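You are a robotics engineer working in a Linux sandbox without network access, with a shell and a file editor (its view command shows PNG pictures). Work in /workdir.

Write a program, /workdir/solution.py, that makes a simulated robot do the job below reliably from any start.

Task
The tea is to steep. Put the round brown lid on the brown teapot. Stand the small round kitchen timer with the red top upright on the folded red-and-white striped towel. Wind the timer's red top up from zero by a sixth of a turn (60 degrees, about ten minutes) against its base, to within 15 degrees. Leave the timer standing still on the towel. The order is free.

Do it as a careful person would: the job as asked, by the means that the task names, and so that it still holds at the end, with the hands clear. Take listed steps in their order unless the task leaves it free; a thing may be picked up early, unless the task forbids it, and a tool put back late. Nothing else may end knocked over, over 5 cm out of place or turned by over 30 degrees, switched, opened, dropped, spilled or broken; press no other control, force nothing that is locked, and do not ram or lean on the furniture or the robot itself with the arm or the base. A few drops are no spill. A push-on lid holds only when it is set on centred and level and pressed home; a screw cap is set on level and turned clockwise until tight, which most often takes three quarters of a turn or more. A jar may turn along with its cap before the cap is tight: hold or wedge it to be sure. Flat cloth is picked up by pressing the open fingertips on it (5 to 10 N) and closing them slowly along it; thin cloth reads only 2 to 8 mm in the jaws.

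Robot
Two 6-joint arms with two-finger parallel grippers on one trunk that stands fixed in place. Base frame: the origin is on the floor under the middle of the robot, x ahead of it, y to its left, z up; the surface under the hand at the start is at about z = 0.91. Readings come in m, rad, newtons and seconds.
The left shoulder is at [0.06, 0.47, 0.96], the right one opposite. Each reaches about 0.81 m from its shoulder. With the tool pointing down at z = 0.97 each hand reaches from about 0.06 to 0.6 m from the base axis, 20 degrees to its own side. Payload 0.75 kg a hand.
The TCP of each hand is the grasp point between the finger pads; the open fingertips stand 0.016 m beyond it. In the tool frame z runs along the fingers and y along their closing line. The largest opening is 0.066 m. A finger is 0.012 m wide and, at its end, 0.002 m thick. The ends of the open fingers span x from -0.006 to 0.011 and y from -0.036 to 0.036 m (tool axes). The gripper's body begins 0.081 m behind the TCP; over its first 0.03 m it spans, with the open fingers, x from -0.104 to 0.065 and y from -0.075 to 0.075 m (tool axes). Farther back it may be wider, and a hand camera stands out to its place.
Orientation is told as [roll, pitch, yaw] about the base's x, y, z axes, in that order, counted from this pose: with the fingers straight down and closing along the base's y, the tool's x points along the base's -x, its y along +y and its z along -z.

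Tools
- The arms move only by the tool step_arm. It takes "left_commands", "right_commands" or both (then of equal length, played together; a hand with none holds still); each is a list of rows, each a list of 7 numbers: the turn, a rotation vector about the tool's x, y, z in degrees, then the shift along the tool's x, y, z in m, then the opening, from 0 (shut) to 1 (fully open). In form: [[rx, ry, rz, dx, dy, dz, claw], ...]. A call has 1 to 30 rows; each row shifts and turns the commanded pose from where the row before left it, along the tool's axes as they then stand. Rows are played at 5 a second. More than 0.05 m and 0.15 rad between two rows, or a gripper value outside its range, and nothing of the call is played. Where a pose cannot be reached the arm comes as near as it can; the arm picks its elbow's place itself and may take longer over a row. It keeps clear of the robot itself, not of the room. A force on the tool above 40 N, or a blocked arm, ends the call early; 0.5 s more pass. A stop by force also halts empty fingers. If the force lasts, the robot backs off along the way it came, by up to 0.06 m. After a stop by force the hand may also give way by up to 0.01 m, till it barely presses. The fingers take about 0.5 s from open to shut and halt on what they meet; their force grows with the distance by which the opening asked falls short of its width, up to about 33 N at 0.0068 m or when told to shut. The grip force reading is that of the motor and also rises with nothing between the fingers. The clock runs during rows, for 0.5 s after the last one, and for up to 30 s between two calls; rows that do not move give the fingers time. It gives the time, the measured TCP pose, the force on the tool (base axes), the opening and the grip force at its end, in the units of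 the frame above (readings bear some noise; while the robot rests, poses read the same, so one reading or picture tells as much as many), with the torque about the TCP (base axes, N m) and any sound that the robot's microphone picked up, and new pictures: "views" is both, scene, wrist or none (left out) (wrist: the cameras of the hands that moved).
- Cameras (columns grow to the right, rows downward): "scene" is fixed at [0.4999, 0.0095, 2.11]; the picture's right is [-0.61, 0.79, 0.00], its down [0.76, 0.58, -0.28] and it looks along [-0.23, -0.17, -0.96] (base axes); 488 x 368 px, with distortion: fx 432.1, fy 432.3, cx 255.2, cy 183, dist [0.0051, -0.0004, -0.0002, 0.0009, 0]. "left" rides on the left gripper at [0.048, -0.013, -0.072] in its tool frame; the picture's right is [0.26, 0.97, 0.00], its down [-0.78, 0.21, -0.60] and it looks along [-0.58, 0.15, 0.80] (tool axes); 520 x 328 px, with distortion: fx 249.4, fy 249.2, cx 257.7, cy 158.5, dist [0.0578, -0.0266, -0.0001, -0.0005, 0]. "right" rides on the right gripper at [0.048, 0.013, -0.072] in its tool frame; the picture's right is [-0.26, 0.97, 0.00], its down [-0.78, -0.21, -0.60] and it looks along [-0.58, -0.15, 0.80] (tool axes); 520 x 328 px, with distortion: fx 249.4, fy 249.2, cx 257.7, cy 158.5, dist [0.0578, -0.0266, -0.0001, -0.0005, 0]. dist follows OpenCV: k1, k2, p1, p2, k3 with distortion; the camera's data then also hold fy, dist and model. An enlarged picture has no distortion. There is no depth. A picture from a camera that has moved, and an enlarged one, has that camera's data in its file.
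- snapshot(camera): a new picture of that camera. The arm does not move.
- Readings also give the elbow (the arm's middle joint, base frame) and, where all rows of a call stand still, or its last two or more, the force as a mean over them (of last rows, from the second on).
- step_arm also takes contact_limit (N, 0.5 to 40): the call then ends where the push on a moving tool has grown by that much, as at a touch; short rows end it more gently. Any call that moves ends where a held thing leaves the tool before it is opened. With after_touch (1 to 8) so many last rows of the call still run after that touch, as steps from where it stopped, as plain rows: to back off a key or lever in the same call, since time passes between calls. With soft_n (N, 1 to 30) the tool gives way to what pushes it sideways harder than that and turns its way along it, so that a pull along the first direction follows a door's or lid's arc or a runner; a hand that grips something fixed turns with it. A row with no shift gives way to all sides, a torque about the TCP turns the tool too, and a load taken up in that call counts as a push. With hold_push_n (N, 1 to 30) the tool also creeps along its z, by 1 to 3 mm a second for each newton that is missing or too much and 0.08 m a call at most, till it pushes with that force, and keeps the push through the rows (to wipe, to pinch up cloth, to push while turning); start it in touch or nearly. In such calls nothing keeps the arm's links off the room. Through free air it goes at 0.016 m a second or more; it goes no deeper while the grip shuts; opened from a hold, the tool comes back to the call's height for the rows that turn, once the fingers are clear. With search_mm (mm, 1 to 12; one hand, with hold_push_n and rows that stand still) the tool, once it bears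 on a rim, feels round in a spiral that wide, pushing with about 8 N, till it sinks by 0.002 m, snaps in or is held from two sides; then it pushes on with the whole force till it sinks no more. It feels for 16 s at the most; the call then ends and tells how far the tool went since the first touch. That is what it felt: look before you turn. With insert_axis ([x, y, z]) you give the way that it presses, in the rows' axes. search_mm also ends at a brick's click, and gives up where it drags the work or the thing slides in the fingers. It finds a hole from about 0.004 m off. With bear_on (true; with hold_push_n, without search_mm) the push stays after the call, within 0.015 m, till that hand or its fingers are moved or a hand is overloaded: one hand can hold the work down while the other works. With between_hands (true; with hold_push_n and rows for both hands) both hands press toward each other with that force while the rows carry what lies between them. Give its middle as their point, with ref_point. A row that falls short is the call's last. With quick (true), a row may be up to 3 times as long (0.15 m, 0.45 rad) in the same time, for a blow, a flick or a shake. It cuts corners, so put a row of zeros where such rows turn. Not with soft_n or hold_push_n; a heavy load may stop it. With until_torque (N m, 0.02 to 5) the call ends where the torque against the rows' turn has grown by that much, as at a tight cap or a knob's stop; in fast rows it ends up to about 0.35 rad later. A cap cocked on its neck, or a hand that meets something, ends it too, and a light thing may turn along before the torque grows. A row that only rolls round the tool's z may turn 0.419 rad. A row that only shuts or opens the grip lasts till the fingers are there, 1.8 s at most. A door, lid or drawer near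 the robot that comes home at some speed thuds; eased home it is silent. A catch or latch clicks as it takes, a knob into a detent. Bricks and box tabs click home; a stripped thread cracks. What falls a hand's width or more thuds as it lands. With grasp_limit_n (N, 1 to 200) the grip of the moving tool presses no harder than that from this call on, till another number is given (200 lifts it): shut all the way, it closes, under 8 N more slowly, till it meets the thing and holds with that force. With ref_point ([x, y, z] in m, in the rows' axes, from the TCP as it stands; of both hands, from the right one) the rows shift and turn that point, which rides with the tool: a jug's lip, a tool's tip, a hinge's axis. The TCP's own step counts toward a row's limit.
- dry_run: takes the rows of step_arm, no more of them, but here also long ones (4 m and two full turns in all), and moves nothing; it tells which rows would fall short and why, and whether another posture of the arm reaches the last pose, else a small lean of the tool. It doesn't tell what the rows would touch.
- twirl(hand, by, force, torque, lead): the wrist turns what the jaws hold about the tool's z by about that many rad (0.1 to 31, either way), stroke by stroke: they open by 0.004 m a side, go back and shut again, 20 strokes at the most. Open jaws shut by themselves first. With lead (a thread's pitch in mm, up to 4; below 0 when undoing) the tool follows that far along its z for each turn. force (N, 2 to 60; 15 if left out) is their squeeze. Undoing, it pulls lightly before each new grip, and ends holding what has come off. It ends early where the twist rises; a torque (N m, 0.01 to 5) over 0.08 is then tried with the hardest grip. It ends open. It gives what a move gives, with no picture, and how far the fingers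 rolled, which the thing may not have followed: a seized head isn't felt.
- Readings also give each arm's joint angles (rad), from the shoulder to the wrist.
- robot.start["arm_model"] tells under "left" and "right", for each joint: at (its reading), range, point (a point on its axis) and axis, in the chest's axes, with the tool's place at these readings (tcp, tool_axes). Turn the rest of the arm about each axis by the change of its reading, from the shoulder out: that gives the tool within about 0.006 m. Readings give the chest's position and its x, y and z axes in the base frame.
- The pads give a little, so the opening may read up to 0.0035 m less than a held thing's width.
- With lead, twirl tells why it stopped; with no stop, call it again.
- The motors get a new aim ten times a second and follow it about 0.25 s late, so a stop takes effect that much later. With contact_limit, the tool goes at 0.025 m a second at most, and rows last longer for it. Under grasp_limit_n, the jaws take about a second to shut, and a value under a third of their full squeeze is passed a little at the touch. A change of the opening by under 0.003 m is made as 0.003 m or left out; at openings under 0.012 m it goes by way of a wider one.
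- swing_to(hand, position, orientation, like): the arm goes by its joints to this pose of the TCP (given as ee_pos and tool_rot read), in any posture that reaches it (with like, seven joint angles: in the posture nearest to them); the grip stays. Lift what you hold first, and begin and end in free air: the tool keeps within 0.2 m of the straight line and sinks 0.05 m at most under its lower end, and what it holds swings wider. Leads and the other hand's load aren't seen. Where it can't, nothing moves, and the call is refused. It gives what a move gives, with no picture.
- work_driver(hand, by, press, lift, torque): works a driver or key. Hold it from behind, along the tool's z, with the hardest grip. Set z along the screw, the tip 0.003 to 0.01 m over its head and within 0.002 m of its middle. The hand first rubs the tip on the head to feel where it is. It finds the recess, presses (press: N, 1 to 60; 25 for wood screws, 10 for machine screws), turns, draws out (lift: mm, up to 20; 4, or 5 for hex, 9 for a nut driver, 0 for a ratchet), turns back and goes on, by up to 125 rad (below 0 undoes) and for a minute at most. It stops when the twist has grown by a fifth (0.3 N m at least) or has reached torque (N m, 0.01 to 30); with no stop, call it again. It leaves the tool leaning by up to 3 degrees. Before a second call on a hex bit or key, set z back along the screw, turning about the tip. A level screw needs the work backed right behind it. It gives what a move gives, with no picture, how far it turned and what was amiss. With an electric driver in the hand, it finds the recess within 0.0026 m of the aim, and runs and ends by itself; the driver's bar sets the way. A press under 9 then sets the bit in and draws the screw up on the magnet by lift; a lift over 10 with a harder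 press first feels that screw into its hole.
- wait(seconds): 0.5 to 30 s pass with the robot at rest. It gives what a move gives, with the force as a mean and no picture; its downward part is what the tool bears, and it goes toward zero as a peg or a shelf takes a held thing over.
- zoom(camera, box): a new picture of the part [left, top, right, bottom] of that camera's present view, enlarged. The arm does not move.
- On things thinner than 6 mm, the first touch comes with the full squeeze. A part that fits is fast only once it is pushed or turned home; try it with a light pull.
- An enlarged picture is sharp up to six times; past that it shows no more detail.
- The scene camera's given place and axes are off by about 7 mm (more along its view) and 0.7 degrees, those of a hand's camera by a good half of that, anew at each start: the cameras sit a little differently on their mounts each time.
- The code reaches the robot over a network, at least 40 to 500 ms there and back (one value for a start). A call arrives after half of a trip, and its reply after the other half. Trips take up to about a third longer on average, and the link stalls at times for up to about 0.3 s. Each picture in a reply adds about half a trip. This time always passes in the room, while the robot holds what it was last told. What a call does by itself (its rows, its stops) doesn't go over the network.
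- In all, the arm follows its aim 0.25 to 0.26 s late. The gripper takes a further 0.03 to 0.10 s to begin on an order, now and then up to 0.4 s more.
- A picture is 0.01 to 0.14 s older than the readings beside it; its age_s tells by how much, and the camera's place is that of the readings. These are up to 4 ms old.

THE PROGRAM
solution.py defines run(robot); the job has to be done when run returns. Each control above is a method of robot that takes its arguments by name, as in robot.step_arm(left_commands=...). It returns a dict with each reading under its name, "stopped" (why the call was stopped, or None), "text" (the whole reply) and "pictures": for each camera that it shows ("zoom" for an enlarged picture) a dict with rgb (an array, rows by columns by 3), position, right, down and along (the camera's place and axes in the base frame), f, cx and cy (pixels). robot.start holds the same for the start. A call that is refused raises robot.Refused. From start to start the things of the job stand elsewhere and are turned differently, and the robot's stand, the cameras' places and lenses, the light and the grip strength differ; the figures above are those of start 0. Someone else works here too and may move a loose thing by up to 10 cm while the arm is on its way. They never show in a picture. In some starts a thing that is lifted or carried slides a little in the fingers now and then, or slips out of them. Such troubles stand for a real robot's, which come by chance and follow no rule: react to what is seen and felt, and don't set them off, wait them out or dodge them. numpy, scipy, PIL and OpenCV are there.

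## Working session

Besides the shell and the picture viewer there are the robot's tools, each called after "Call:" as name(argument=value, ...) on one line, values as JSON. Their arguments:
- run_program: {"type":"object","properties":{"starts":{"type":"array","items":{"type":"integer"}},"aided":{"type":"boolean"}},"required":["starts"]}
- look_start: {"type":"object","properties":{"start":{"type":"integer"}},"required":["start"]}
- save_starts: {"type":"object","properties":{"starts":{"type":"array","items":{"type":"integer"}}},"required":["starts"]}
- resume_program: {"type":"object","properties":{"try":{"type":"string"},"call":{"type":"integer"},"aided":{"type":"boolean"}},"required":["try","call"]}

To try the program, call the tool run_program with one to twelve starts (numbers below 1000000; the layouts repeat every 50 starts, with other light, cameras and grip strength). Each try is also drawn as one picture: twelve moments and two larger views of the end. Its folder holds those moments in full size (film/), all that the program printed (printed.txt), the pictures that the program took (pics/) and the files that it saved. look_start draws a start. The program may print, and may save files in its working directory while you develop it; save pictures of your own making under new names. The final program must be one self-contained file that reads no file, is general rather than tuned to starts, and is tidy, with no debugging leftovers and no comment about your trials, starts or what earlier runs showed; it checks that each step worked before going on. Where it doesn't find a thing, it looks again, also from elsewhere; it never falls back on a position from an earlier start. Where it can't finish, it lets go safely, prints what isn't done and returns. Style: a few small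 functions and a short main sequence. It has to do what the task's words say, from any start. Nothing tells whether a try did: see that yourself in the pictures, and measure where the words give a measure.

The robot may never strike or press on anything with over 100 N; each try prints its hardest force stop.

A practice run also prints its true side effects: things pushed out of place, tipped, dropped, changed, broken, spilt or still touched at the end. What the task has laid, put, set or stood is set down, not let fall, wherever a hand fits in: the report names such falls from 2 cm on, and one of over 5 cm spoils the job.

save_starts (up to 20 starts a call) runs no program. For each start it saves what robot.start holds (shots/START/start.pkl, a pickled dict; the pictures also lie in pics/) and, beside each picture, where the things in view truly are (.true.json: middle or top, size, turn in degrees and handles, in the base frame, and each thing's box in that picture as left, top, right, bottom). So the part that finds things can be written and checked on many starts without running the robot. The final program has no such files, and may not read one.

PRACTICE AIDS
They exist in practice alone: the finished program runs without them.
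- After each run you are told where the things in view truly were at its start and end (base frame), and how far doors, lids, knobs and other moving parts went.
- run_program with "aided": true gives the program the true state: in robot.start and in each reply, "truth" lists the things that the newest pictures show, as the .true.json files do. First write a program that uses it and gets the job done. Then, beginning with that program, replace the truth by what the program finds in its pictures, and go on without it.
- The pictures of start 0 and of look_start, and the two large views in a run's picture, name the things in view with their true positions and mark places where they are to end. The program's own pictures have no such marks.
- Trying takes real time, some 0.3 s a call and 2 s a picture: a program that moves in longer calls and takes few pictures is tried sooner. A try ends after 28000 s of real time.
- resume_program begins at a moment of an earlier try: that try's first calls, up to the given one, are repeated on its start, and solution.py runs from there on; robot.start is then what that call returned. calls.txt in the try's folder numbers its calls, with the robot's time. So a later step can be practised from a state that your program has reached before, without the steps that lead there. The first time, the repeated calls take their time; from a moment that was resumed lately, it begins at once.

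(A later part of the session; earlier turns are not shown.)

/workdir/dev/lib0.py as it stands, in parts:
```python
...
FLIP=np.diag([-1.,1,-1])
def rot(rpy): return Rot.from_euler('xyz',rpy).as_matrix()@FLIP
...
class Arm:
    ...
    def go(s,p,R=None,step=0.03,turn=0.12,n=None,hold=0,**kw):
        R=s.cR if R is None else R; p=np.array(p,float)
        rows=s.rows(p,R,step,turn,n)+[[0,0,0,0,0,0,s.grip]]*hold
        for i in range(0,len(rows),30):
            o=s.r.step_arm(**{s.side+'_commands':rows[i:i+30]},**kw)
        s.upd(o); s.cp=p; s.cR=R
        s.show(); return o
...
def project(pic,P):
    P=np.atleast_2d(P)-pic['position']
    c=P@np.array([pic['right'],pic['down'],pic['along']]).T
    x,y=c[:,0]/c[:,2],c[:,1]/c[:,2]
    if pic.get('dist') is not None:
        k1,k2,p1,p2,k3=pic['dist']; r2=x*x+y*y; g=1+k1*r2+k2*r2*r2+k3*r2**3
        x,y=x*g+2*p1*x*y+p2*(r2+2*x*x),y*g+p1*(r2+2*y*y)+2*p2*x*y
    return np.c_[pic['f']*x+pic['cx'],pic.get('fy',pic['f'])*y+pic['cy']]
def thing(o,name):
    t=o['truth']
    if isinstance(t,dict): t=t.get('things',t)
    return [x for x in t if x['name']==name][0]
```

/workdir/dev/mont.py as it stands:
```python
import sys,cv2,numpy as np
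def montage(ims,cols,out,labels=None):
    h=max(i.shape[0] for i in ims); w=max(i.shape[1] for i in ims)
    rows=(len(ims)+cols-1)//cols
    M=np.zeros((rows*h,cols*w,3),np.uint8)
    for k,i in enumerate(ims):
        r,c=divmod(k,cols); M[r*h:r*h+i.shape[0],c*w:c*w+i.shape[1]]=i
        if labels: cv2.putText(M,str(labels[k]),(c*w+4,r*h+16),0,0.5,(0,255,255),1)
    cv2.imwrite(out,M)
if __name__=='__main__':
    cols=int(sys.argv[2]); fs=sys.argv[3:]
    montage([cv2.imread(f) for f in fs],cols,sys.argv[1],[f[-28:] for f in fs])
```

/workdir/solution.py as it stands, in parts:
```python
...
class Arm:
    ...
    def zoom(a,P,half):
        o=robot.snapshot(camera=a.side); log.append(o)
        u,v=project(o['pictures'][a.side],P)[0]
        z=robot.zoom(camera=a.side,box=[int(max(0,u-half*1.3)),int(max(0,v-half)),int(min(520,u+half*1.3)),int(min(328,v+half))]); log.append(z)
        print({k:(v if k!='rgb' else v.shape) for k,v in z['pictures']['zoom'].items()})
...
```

View /workdir/dev/m1.png

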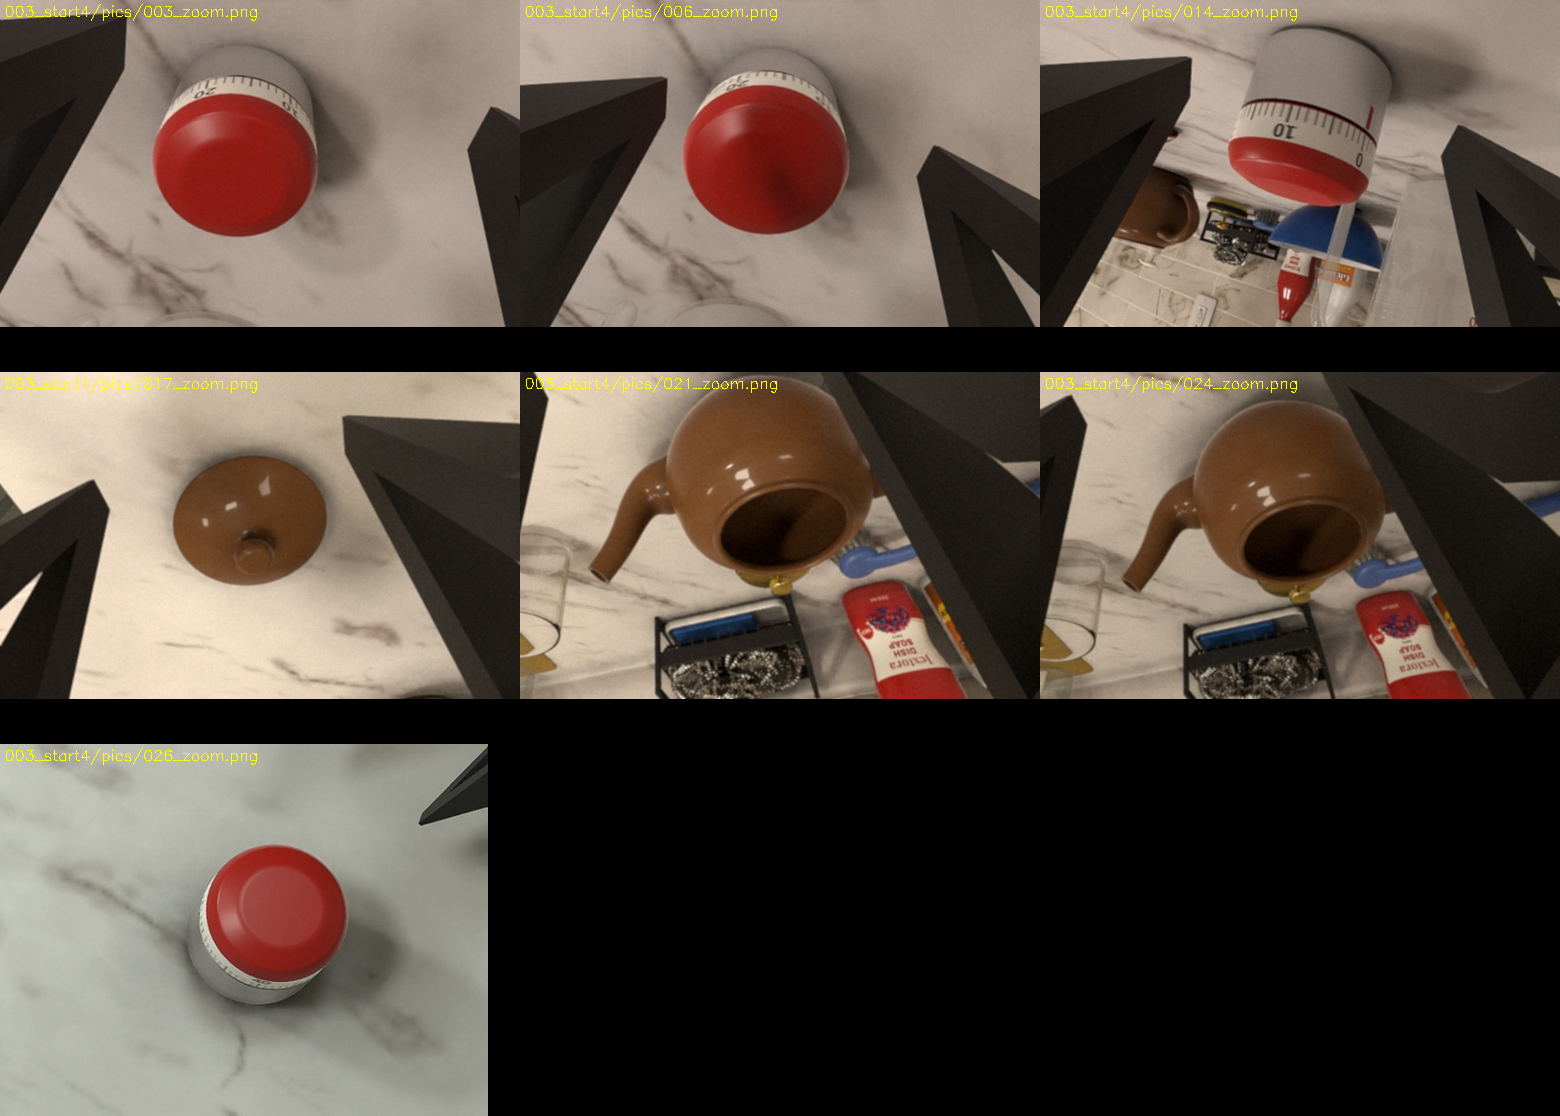

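```bash
cd /workdir; cat > dev/fing.py <<'E'
import sys; sys.path.insert(0,'dev')
from lib0 import *
from mont import montage
ims=[]
for side in ['left','right']:
    P=[];A=[]
    for s in range(40):
        st=pickle.load(open(f'shots/{s}/start.pkl','rb')); pic=st['pictures'][side]
        R=rot(st[side+'_tool_rot']); p=np.array(st[side+'_ee_pos'])
        P.append(R.T@(pic['position']-p)); A.append(R.T@np.array([pic['right'],pic['down'],pic['along']]).T)
    print(side,np.mean(P,0),np.std(P,0)); print(np.mean(A,0).round(4),np.std(A,0).max())
    for s in [3,5,7]:
        st=pickle.load(open(f'shots/{s}/start.pkl','rb')); pic=st['pictures'][side]
        R=rot(st[side+'_tool_rot']); p=np.array(st[side+'_ee_pos'])
        im=cv2.resize((255*(pic['rgb'][...,::-1]/255.)**0.5).astype(np.uint8),None,fx=2,fy=2,interpolation=cv2.INTER_CUBIC)
        pts=np.array([[x,y,0.016] for x in (-0.006,0.006,0.011) for y in (-0.033,0.033)]+[[0,0,0]])
        for u,v in project(pic,p+pts@R.T): cv2.circle(im,(int(2*u+.5),int(2*v+.5)),2,(0,255,0),-1)
        ims.append(im[100:450,200:850])
montage(ims,3,'dev/m1.png')
E
python3 dev/fing.py
```

```text
left [ 0.04843002 -0.01271589 -0.07282435] [0.00073814 0.00077326 0.00019184]
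[[ 2.561e-01 -7.758e-01 -5.766e-01]
 [ 9.666e-01  2.055e-01  1.529e-01]
 [-1.000e-04 -5.965e-01  8.026e-01]] 0.001096677579048773
right [ 0.04833501  0.01272484 -0.07362753] [0.00043527 0.00041053 0.00034508]
[[-2.560e-01 -7.757e-01 -5.768e-01]
 [ 9.667e-01 -2.054e-01 -1.529e-01]
 [ 1.000e-04 -5.967e-01  8.025e-01]] 0.0011200620536646294
```

View /workdir/dev/m1.png

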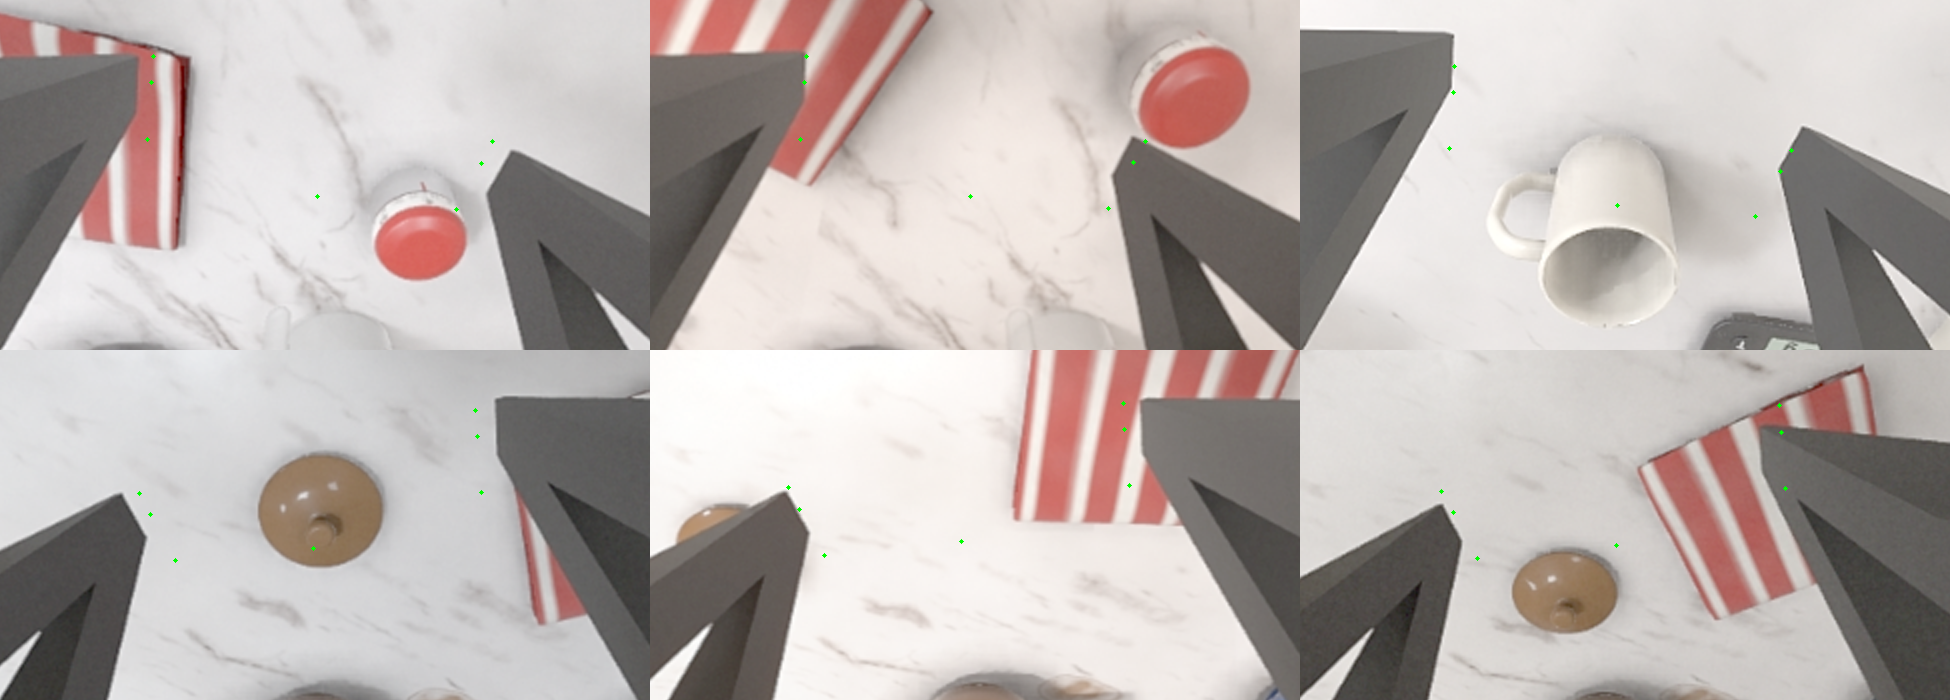

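```bash
cd /workdir; cat >> dev/lib0.py <<'E'
def lean(az,tilt,roll=0):
    return Rot.from_euler('z',az).as_matrix()@Rot.from_euler('y',-tilt).as_matrix()@Rot.from_euler('z',roll).as_matrix()@FLIP
E
cat dev/lib0.py > solution.py; cat >> solution.py <<'E'
def run(robot):
    L=Arm(robot,'left'); Rr=Arm(robot,'right')
    log=[]
    T=np.array(thing(robot.start,'dial')['centre']); lid=np.array(thing(robot.start,'teapot lid')['centre']); pot=np.array(thing(robot.start,'teapot')['centre'])
    tow=np.array(thing(robot.start,'folded tea towel')['centre'])
    def snap(a,tag,P=None,half=None):
        o=robot.snapshot(camera=a.side); o['tag']=tag; o['arm']=a.o; o['side']=a.side; o['cmd']=(a.cp.copy(),a.cR.copy())
        if P is not None:
            u,v=project(o['pictures'][a.side],P)[0]
            o['zoom']=robot.zoom(camera=a.side,box=[int(max(0,u-half*1.5)),int(max(0,v-half)),int(min(520,u+half*1.5)),int(min(328,v+half))])['pictures']['zoom']
        log.append(o)
    L.go([0.25,0.55,1.16],rot([0,0,0])); Rr.go([0.25,-0.55,1.16],rot([0,0,0]))
    o=robot.snapshot(camera='scene'); o['tag']='scene'; sc=o['pictures']['scene']; o['zooms']=[]
    for P in [T,tow,lid,pot,(T+tow)/2+[0.1,0,0],(lid+tow)/2+[0.1,0,0]]:
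        u,v=project(sc,P)[0]; u=np.clip(u,80,408); v=np.clip(v,60,308)
        o['zooms'].append(robot.zoom(camera='scene',box=[int(u-80),int(v-60),int(u+80),int(v+60)])['pictures']['zoom'])
    log.append(o)
    d=np.radians
    for off,R in [([-0.07,0,0.16],lean(0,0)),([-0.07,0,0.10],lean(0,0)),([-0.02,0.0,0.06],lean(0,0)),([0,0,0.04],lean(0,0)),([0,0,0.04],lean(d(-30),0)),([0,0,0.04],lean(d(-60),0)),([0,0,0.04],lean(d(-30),0)),([0,0,0.04],lean(d(30),0)),([0,0,0.04],lean(d(90),0)),([0,0,0.04],lean(d(30),0)),
                  ([-0.04,0,0.06],lean(d(-30),d(25))),([-0.06,0.04,0.03],lean(d(-30),d(45)))]:
        L.go(T+off,R,hold=2); snap(L,'timer',T-[0,0,0.015],120)
    L.go(T+[-0.07,0,0.16],lean(0,0))
    for P,R in [(tow+[-0.06,0.08,0.15],lean(d(-45),d(20))),(tow+[0,0,0.10],lean(d(-45),d(30)))]:
        L.go(P,R,hold=2); snap(L,'towel')
    L.grip=0.5; L.go(L.cp,hold=4); snap(L,'half')
    L.grip=0.0; L.go(L.cp,hold=4); snap(L,'shut')
    L.grip=1; L.go([0.25,0.55,1.16],rot([0,0,0]))
    az=d(35); u=np.array([np.cos(az),np.sin(az),0])
    for off,R in [(-0.07*u+[0,0,0.16],lean(az,0)),(-0.03*u+[0,0,0.07],lean(az,0)),(-0.05*u+[0,0,0.07],lean(az,d(30))),(-0.08*u+[0,0,0.07],lean(az,d(50))),(-0.06*u+[0,0,0.035],lean(az,d(50))),(-0.06*u+[0,0,0.03],lean(az,d(60)))]:
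        Rr.go(lid+off,R,hold=2); snap(Rr,'lid',lid,100)
    Rr.go(lid+[0,0,0.2])
    az=np.arctan2(pot[1]+0.47,pot[0]-0.06); u=np.array([np.cos(az),np.sin(az),0])
    for off,R in [(-0.12*u+[0,0,0.16],lean(az,d(30))),(-0.05*u+[0,0,0.16],lean(az,d(45))),(-0.1*u+[0,0,0.14],lean(az,d(55))),(-0.05*u+[0,0,0.125],lean(az,d(55))),(-0.0*u+[0,0,0.11],lean(az,d(55))),(-0.12*u+[0,0,0.08],lean(az,d(60)))]:
        Rr.go(pot+off,R,hold=2); snap(Rr,'pot',pot+[0,0,0.04],130)
    Rr.grip=0.5; Rr.go(Rr.cp+[-0.1,0,0.05],lean(az,0.3),hold=4); snap(Rr,'half')
    Rr.grip=0.0; Rr.go(Rr.cp,hold=4); snap(Rr,'shut')
    pickle.dump((robot.start,log),open('log.pkl','wb'))
E
```

```text
(no output)
```

Call:
run_program(starts=[3,14], aided=true)

```text
start 3: the program ran to its end; ended at 93 s after 96 calls; force stops 0; side effects: none; picture: runs/004_start3/film.png
truly, at the start (base frame, m): teapot lid middle [0.397, -0.11, 0.93], turned -63.0 degrees; teapot middle [0.62, -0.16, 0.969], turned -109.0 degrees; kitchen timer middle [0.413, 0.343, 0.927], turned -75.0 degrees; folded tea towel middle [0.441, 0.101, 0.918], turned -83.0 degrees; dial middle [0.413, 0.343, 0.958], turned to 0.0 degrees (shut 0.0, open 355.0); measuring jug middle [0.575, 0.335, 0.982], turned -130.0 degrees
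truly, at the end (base frame, m): teapot lid middle [0.397, -0.11, 0.93], turned -63.0 degrees; teapot middle [0.62, -0.16, 0.969], turned -109.0 degrees; kitchen timer middle [0.413, 0.343, 0.927], turned -75.0 degrees; folded tea towel middle [0.441, 0.101, 0.918], turned -83.0 degrees; dial middle [0.413, 0.343, 0.958], turned to 0.0 degrees (shut 0.0, open 355.0); mug middle [0.4, 0.631, 0.965], turned -90.0 degrees; tumbler middle [0.7, -0.38, 0.956], turned -90.0 degrees; sink stopper middle [0.785, -0.15, 0.938], turned -90.0 degrees; measuring jug middle [0.575, 0.335, 0.982], turned -130.0 degrees
truly, parts that move: dial turns from 0 (shut) to 355 (open) degrees: 0 at the start, 0 to 0 on the way, 0 at the end; kettle switch turns from 0 (shut) to 14 (open) degrees: 0 at the start, 0 to 0 on the way, 0 at the end; kettle lid turns from 0 (shut) to 82 (open) degrees: -0 at the start, -0 to -0 on the way, -0 at the end
4.0, -11.6] [0.02, -0.41, 0.04] gap 0.066 0.0 None
t=60.8 right cmd [ 0.3397 -0.1502  1.09  ] [0.    0.    0.611] err [ 0.  -3.9  0.2] [ 0.5 -0.3 -0.1] F [-11.3, -12.9, -10.1] [0.37, -0.19, 0.01] gap 0.066 0.1 None
t=63.2 right cmd [ 0.3724 -0.1272  1.    ] [0.    0.    0.611] err [-0.5  0.   6.3] [ 0.9 -0.5  0.2] F [1.5, 1.4, 6.0] [-0.23, 0.29, -0.06] gap 0.066 0.1 None
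t=65.8 right cmd [ 0.356  -0.1387  1.    ] [-0.    -0.524  0.611] err [ 1.2  0.1 -8.1] [-0.5  1.  -0. ] F [12.0, 12.7, 1.2] [-0.3, 0.29, -0.06] gap 0.066 0.1 None
t=68.0 right cmd [ 0.3315 -0.1559  1.    ] [ 0.    -0.873  0.611] err [ 1.2  1.  -4.7] [-0.3  0.4 -0.4] F [8.8, 12.1, -0.1] [-0.26, 0.06, -0.3] gap 0.066 0.0 None
t=70.0 right cmd [ 0.3479 -0.1444  0.965 ] [ 0.    -0.873  0.611] err [-0.9  2.6  6.2] [ 1.2 -0.7  0.1] F [-1.5, 1.0, 4.9] [-0.21, -0.02, -0.36] gap 0.066 0.1 None
t=72.0 right cmd [ 0.3479 -0.1444  0.96  ] [ 0.    -1.047  0.611] err [0.5 0.7 7. ] [ 1.1 -0.2 -0.1] F [2.7, 0.3, 6.5] [0.02, 0.35, 0.24] gap 0.066 0.2 None
t=74.6 right cmd [ 0.397 -0.11   1.13 ] [ 0.    -1.047  0.611] err [-3.  -1.3 -4.6] [-0.3  0.5  0.1] F [-4.1, -5.8, -6.8] [0.17, -0.13, 0.15] gap 0.066 0.0 None
t=76.8 right cmd [ 0.515  -0.2181  1.129 ] [ 0.    -0.524  0.506] err [-3.  -3.9  1.4] [0.6 0.2 0.3] F [-16.3, -8.2, -11.7] [0.12, -0.34, -0.07] gap 0.066 0.2 None
t=79.0 right cmd [ 0.5763 -0.1842  1.129 ] [ 0.    -0.785  0.506] err [-3.4 -4.8  1.5] [ 0.4  0.6 -0. ] F [-16.0, -10.1, -7.7] [-0.17, 0.36, 0.06] gap 0.066 0.0 None
t=81.0 right cmd [ 0.5325 -0.2084  1.109 ] [ 0.    -0.96   0.506] err [  2.8  -0.4 -11.6] [-0.1  1.6 -0.3] F [16.2, 8.8, 4.2] [-0.25, 0.32, 0.02] gap 0.066 0.0 None
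t=83.0 right cmd [ 0.5763 -0.1842  1.094 ] [ 0.    -0.96   0.506] err [-2.2 -2.7 -0.7] [ 0.6  0.2 -0.3] F [-14.8, -10.6, -5.5] [0.06, -0.05, 0.01] gap 0.066 0.1 None
t=85.0 right cmd [ 0.62  -0.16   1.079] [ 0.    -0.96   0.506] err [-2.1 -2.1  0.8] [ 0.5  0.2 -0.2] F [-18.9, -11.3, -5.6] [0.15, -0.19, 0.03] gap 0.066 0.1 None
t=87.6 right cmd [ 0.515  -0.2181  1.049 ] [-0.    -1.047  0.506] err [  0.6   2.2 -12.8] [-0.   1.6  0.1] F [14.6, 9.0, 0.1] [-0.25, 0.33, 0.03] gap 0.066 0.1 None
t=91.0 right cmd [ 0.415  -0.2181  1.099 ] [-0.    -0.3    0.506] err [-2.6 -3.6  2.1] [ 0.7  0.  -0.1] F [-11.8, -8.5, -9.6] [0.22, -0.29, 0.06] gap 0.0329 0.1 None
t=93.1 right cmd [ 0.415  -0.2181  1.099 ] [-0.    -0.3    0.506] err [-2.1 -3.1  2.5] [ 0.7  0.1 -0. ] F [-5.0, -3.4, -2.5] [0.05, -0.04, 0.03] gap 0.0 25.5 None

start 14: the program ran to its end; ended at 118 s after 96 calls; force stops 0; side effects: none; picture: runs/004_start14/film.png
truly, at the start (base frame, m): teapot lid middle [0.419, -0.302, 0.93], turned -126.0 degrees; teapot middle [0.62, -0.144, 0.969], turned 90.0 degrees; kitchen timer middle [0.351, 0.326, 0.927], turned -145.0 degrees; folded tea towel middle [0.393, 0.04, 0.918], turned -134.0 degrees; dial middle [0.351, 0.326, 0.958], turned to 0.0 degrees (shut 0.0, open 355.0); measuring jug middle [0.575, 0.335, 0.982], turned -130.0 degrees
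truly, at the end (base frame, m): teapot lid middle [0.504, -0.299, 0.93], turned -126.0 degrees; teapot middle [0.62, -0.144, 0.969], turned 90.0 degrees; kitchen timer middle [0.351, 0.326, 0.927], turned -145.0 degrees; folded tea towel middle [0.393, 0.04, 0.918], turned -134.0 degrees; dial middle [0.351, 0.326, 0.958], turned to 0.0 degrees (shut 0.0, open 355.0); mug middle [0.4, 0.631, 0.965], turned -90.0 degrees; tumbler middle [0.7, -0.38, 0.956], turned -90.0 degrees; sink stopper middle [0.785, -0.15, 0.938], turned -90.0 degrees; measuring jug middle [0.575, 0.335, 0.982], turned -130.0 degrees
truly, parts that move: dial turns from 0 (shut) to 355 (open) degrees: 0 at the start, 0 to 0 on the way, 0 at the end; kettle switch turns from 0 (shut) to 14 (open) degrees: 0 at the start, 0 to 0 on the way, 0 at the end
1] gap 0.0659 0.2 None
t=74.3 right cmd [ 0.3617 -0.3422  1.09  ] [0.    0.    0.611] err [-2.1 -1.1 -0.7] [-0.4  0.1 -0.3] F [-11.9, -4.5, -7.7] [-0.03, -0.26, -0.05] gap 0.0659 0.0 None
t=77.6 right cmd [ 0.3944 -0.3192  1.    ] [0.    0.    0.611] err [ 0.5 -1.8  4.9] [-0.1 -0.3  0.1] F [3.1, 0.6, 7.3] [-0.19, 0.29, 0.07] gap 0.0659 0.0 None
t=81.0 right cmd [ 0.378  -0.3307  1.    ] [-0.    -0.524  0.611] err [ 0.5  0.2 -6. ] [-0.8  0.9  0.2] F [12.9, 5.8, 2.9] [-0.16, 0.34, 0.06] gap 0.0659 0.1 None
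t=84.1 right cmd [ 0.3535 -0.3479  1.    ] [ 0.    -0.873  0.611] err [ 1.2  1.1 -2.7] [-0.4  0.7  0.3] F [12.8, 5.1, 1.0] [-0.1, -0.18, -0.13] gap 0.0659 0.1 None
t=87.0 right cmd [ 0.3699 -0.3364  0.965 ] [ 0.    -0.873  0.611] err [ 1.3 -0.2  4.4] [ 0.2 -0.5  0.2] F [0.5, -2.7, 7.0] [0.08, 0.21, 0.35] gap 0.0659 0.0 None
t=89.8 right cmd [ 0.3699 -0.3364  0.96  ] [ 0.    -1.047  0.611] err [ 1.8 -0.7  4.4] [-0.2 -0.6 -0.1] F [-0.4, 1.2, 5.8] [-0.14, 0.09, -0.05] gap 0.0659 0.1 None
t=93.3 right cmd [ 0.419 -0.302  1.13 ] [ 0.    -1.047  0.611] err [-2.1 -2.  -3. ] [-0.3  0.1 -0.1] F [-10.1, -3.5, -7.0] [0.1, -0.22, -0.13] gap 0.0659 0.1 None
t=95.6 right cmd [ 0.5163 -0.2044  1.129 ] [ 0.    -0.524  0.527] err [-1.9 -1.9 -2. ] [-0.5  0.2 -0. ] F [-16.2, -10.0, -11.4] [0.23, -0.22, 0.03] gap 0.0659 0.1 None
t=98.6 right cmd [ 0.5768 -0.1692  1.129 ] [ 0.    -0.785  0.527] err [-3.  -1.5 -3.7] [-0.7  0.4  0. ] F [-18.5, -10.4, -8.4] [-0.28, 0.26, 0.0] gap 0.0659 0.0 None
t=101.4 right cmd [ 0.5336 -0.1943  1.109 ] [ 0.    -0.96   0.527] err [  2.7   1.6 -18.4] [-1.4  1.6  0.2] F [17.6, 8.5, 3.5] [-0.15, 0.4, -0.03] gap 0.0659 0.0 None
t=104.2 right cmd [ 0.5768 -0.1692  1.094 ] [ 0.    -0.96   0.527] err [-2.3 -0.9 -4.3] [-0.6  0.2  0.2] F [-14.8, -7.8, -4.2] [0.07, -0.24, 0.03] gap 0.0659 0.2 None
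t=107.0 right cmd [ 0.62  -0.144  1.079] [ 0.    -0.96   0.527] err [-1.4 -0.5 -4.4] [-0.6  0.2  0.2] F [-19.1, -10.6, -6.8] [0.14, -0.3, -0.02] gap 0.0659 0.0 None
t=110.5 right cmd [ 0.5163 -0.2044  1.049 ] [-0.    -1.047  0.527] err [  2.9   0.2 -16.4] [-1.4  1.5 -0. ] F [15.8, 7.7, -0.3] [-0.14, 0.38, -0.04] gap 0.0659 0.0 None
t=114.7 right cmd [ 0.4163 -0.2044  1.099 ] [ 0.    -0.3    0.527] err [-1.9 -1.6 -1.8] [-0.6 -0.   0.1] F [-13.0, -10.0, -8.9] [0.09, -0.31, -0.01] gap 0.0331 0.0 None
t=117.4 right cmd [ 0.4163 -0.2044  1.099 ] [ 0.    -0.3    0.527] err [-1.6 -1.4 -1.4] [-0.5 -0.1  0.1] F [-8.2, -5.6, -5.2] [-0.03, -0.01, -0.01] gap 0.0 25.7 None
```

```bash
cd /workdir; cat > dev/v1.py <<'E'
import sys; sys.path.insert(0,'dev')
from lib0 import *
from mont import montage
st,log=pickle.load(open(sys.argv[1]+'/log.pkl','rb'))
ims=[o['zoom']['rgb'][...,::-1] for o in log if o['tag'] in sys.argv[2].split(',')]
montage(ims,4,'dev/m1.png',list(range(len(ims))))
E
python3 dev/v1.py runs/004_start3 lid,pot
```

```text
(no output)
```

View /workdir/dev/m1.png

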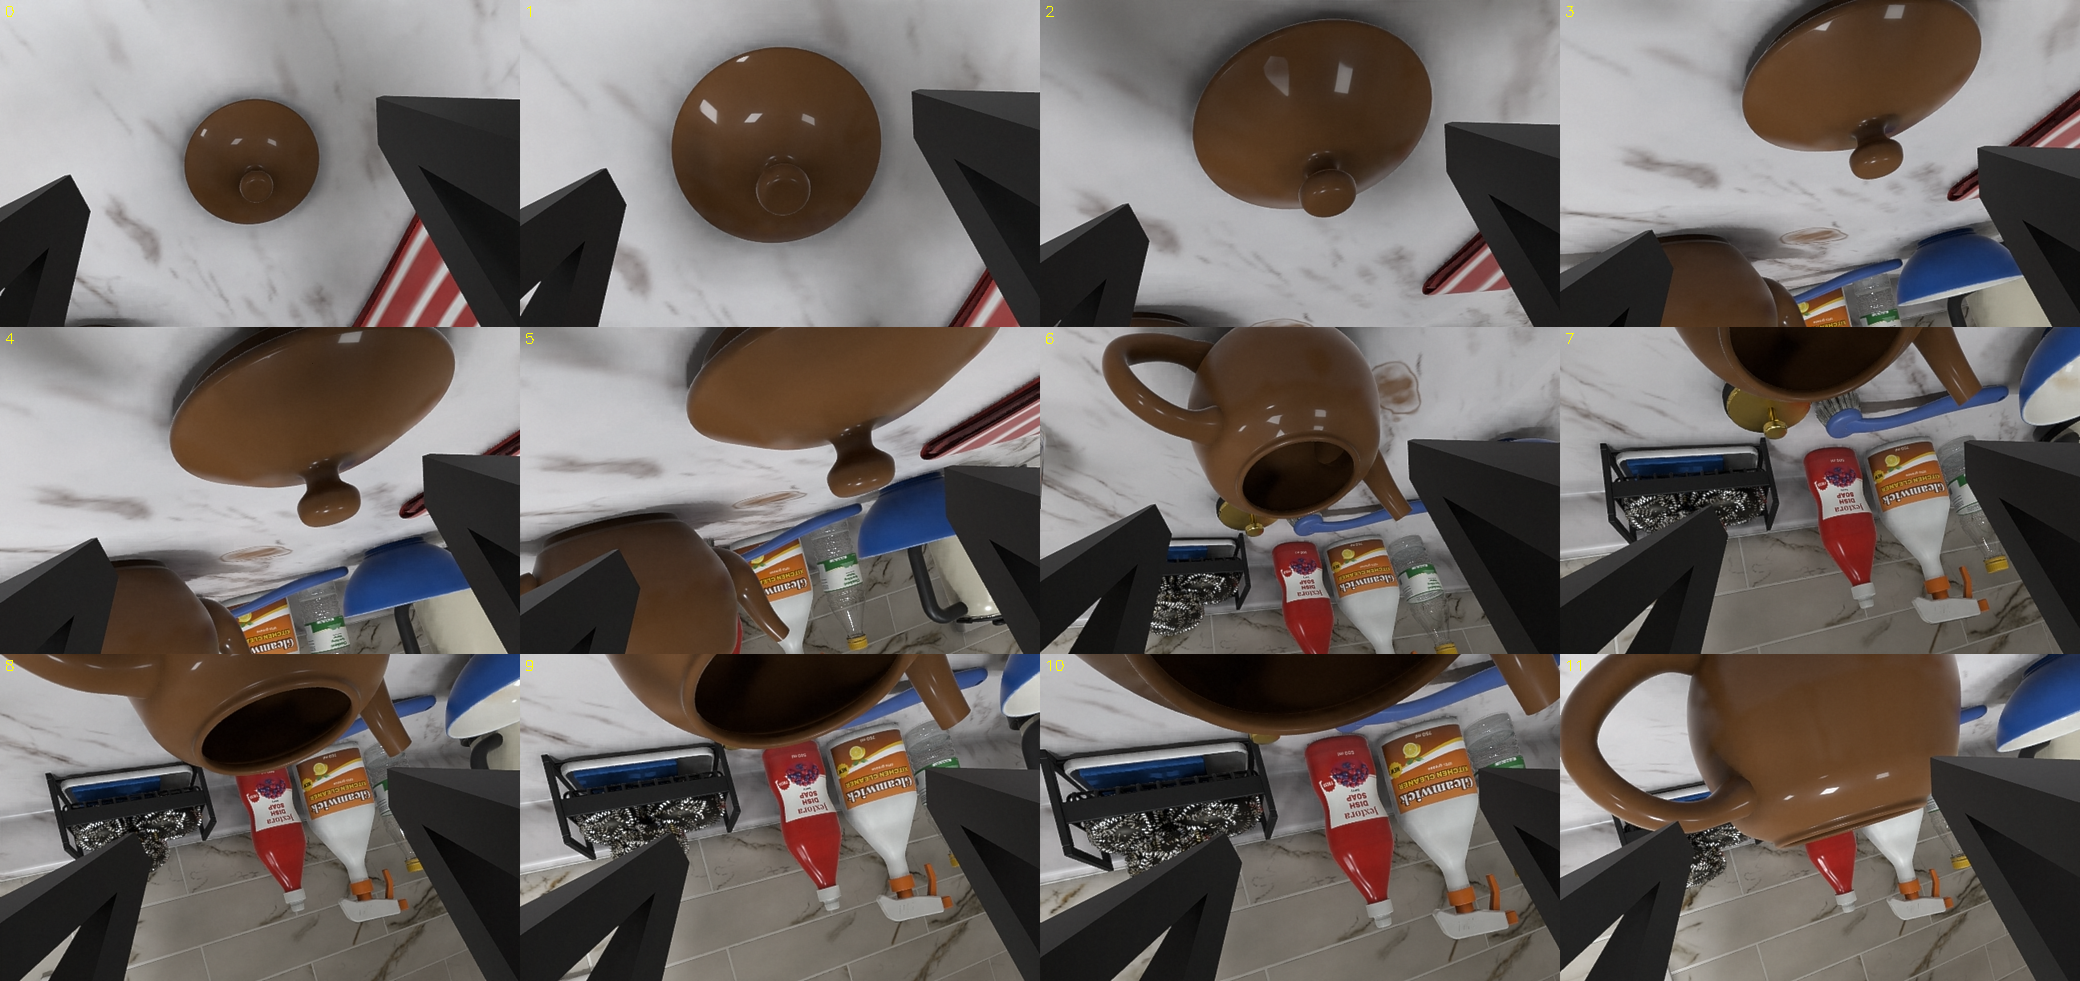

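```bash
cd /workdir; python3 dev/v1.py runs/004_start3 timer; head -20 runs/004_start3/printed.txt | cut -c1-170
```

```text
t=2.8 left cmd [0.25 0.55 1.16] [0. 0. 0.] err [-1.8 -2.4 -0.9] [-0.7  0.3  0. ] F [-7.9, -3.6, -9.7] [-0.08, 0.28, 0.04] gap 0.066 0.1 None
t=6.7 right cmd [ 0.25 -0.55  1.16] [0. 0. 0.] err [-3.6 -0.5 -5. ] [ 1.1  0.2 -0. ] F [-8.3, 4.4, -8.8] [0.14, 0.36, -0.02] gap 0.066 0.1 None
t=11.1 left cmd [0.343 0.343 1.118] [0. 0. 0.] err [-7.   2.  -0.9] [-0.6  0.3  0. ] F [-10.1, 5.3, -7.2] [0.05, 0.46, -0.07] gap 0.066 0.1 None
t=13.1 left cmd [0.343 0.343 1.058] [0. 0. 0.] err [-2.4 -0.5  3.5] [-0.7 -0.   0.1] F [4.9, -2.1, 7.2] [0.04, 0.43, 0.01] gap 0.066 0.0 None
t=15.3 left cmd [0.393 0.343 1.018] [0. 0. 0.] err [-4.8  0.3  0.8] [-0.6  0.4  0.1] F [-13.0, 4.3, -3.3] [0.08, 0.42, 0.04] gap 0.066 0.0 None
t=17.1 left cmd [0.413 0.343 0.998] [0. 0. 0.] err [-5.4 -0.8 -0.2] [-0.6  0.4  0.1] F [-13.5, 2.9, -4.0] [0.12, 0.42, 0.04] gap 0.066 0.0 None
t=19.7 left cmd [0.413 0.343 0.998] [ 0.     0.    -0.524] err [-3.3 -0.1 -0.5] [-0.5  0.3  0.3] F [-5.6, 2.2, 0.9] [0.05, 0.44, 0.05] gap 0.066 0.0 None
t=22.2 left cmd [0.413 0.343 0.998] [ 0.     0.    -1.047] err [-2.8 -0.1 -0.3] [-0.4  0.2  0.2] F [-7.8, 3.0, -2.7] [-0.1, 0.12, 0.07] gap 0.066 0.0 None
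t=24.8 left cmd [0.413 0.343 0.998] [ 0.     0.    -0.524] err [-1.2  0.4 -0.5] [-0.4  0.1 -0.2] F [-1.7, 0.9, 1.9] [-0.02, 0.28, -0.02] gap 0.066 0.0 None
t=28.2 left cmd [0.413 0.343 0.998] [0.    0.    0.524] err [-0.9 -0.2 -0.2] [-0.5  0.1 -0.3] F [-5.9, 2.6, -2.1] [-0.2, -0.4, 0.01] gap 0.066 0.0 None
t=31.6 left cmd [0.413 0.343 0.998] [0.    0.    1.571] err [-0.9  0.1 -0.2] [-0.5  0.2 -0.2] F [0.6, -0.7, 1.7] [0.04, 0.46, -0.03] gap 0.066 0.0 None
t=35.0 left cmd [0.413 0.343 0.998] [0.    0.    0.524] err [-0.5 -0.2 -0.5] [-0.5  0.   0.3] F [3.0, 0.1, 4.4] [0.07, 0.44, 0.08] gap 0.066 0.1 None
t=38.6 left cmd [0.373 0.343 1.018] [ 0.    -0.436 -0.524] err [ 0.5 -0.3 -5.7] [-0.   1.1  0.1] F [12.7, -5.1, 3.5] [0.23, 0.37, -0.06] gap 0.066 0.0 None
t=40.8 left cmd [0.353 0.383 0.988] [-0.    -0.785 -0.524] err [-1.5 -0.5 -2.9] [-0.7  0.7 -0.4] F [12.4, -2.3, 2.8] [0.04, 0.34, -0.29] gap 0.066 0.1 None
t=43.5 left cmd [0.343 0.343 1.118] [0. 0. 0.] err [-0.6  3.9 -0.7] [-0.3 -0.6 -0. ] F [-10.0, 5.4, -9.5] [0.0, -0.26, 0.01] gap 0.066 0.1 None
t=46.2 left cmd [0.381 0.181 1.068] [ 0.    -0.349 -0.785] err [-0.6  4.5  0.8] [0.  0.2 0.3] F [-7.3, 6.0, -2.0] [0.36, 0.24, 0.02] gap 0.066 0.0 None
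t=48.3 left cmd [0.441 0.101 1.018] [ 0.    -0.524 -0.785] err [-3.7  2.5  1.7] [ 0.2  0.3 -0.1] F [-11.7, 11.8, -3.0] [0.29, 0.3, -0.07] gap 0.066 0.0 None
t=50.5 left cmd [0.441 0.101 1.018] [ 0.    -0.524 -0.785] err [-3.3  1.5  2.1] [-0.   0.3 -0.1] F [-11.8, 11.9, -4.2] [0.04, 0.08, -0.02] gap 0.0329 0.0 None
t=52.6 left cmd [0.441 0.101 1.018] [ 0.    -0.524 -0.785] err [-2.9  1.6  2.4] [ 0.1  0.1 -0.1] F [-7.4, 7.0, -2.0] [0.0, 0.09, -0.03] gap 0.0 25.9 None
t=56.9 left cmd [0.25 0.55 1.16] [0. 0. 0.] err [-4.  -2.4 -2.9] [-1.3 -0.4 -0.1] F [-7.4, -4.0, -11.6] [0.02, -0.41, 0.04] gap 0.066 0.0 None
```

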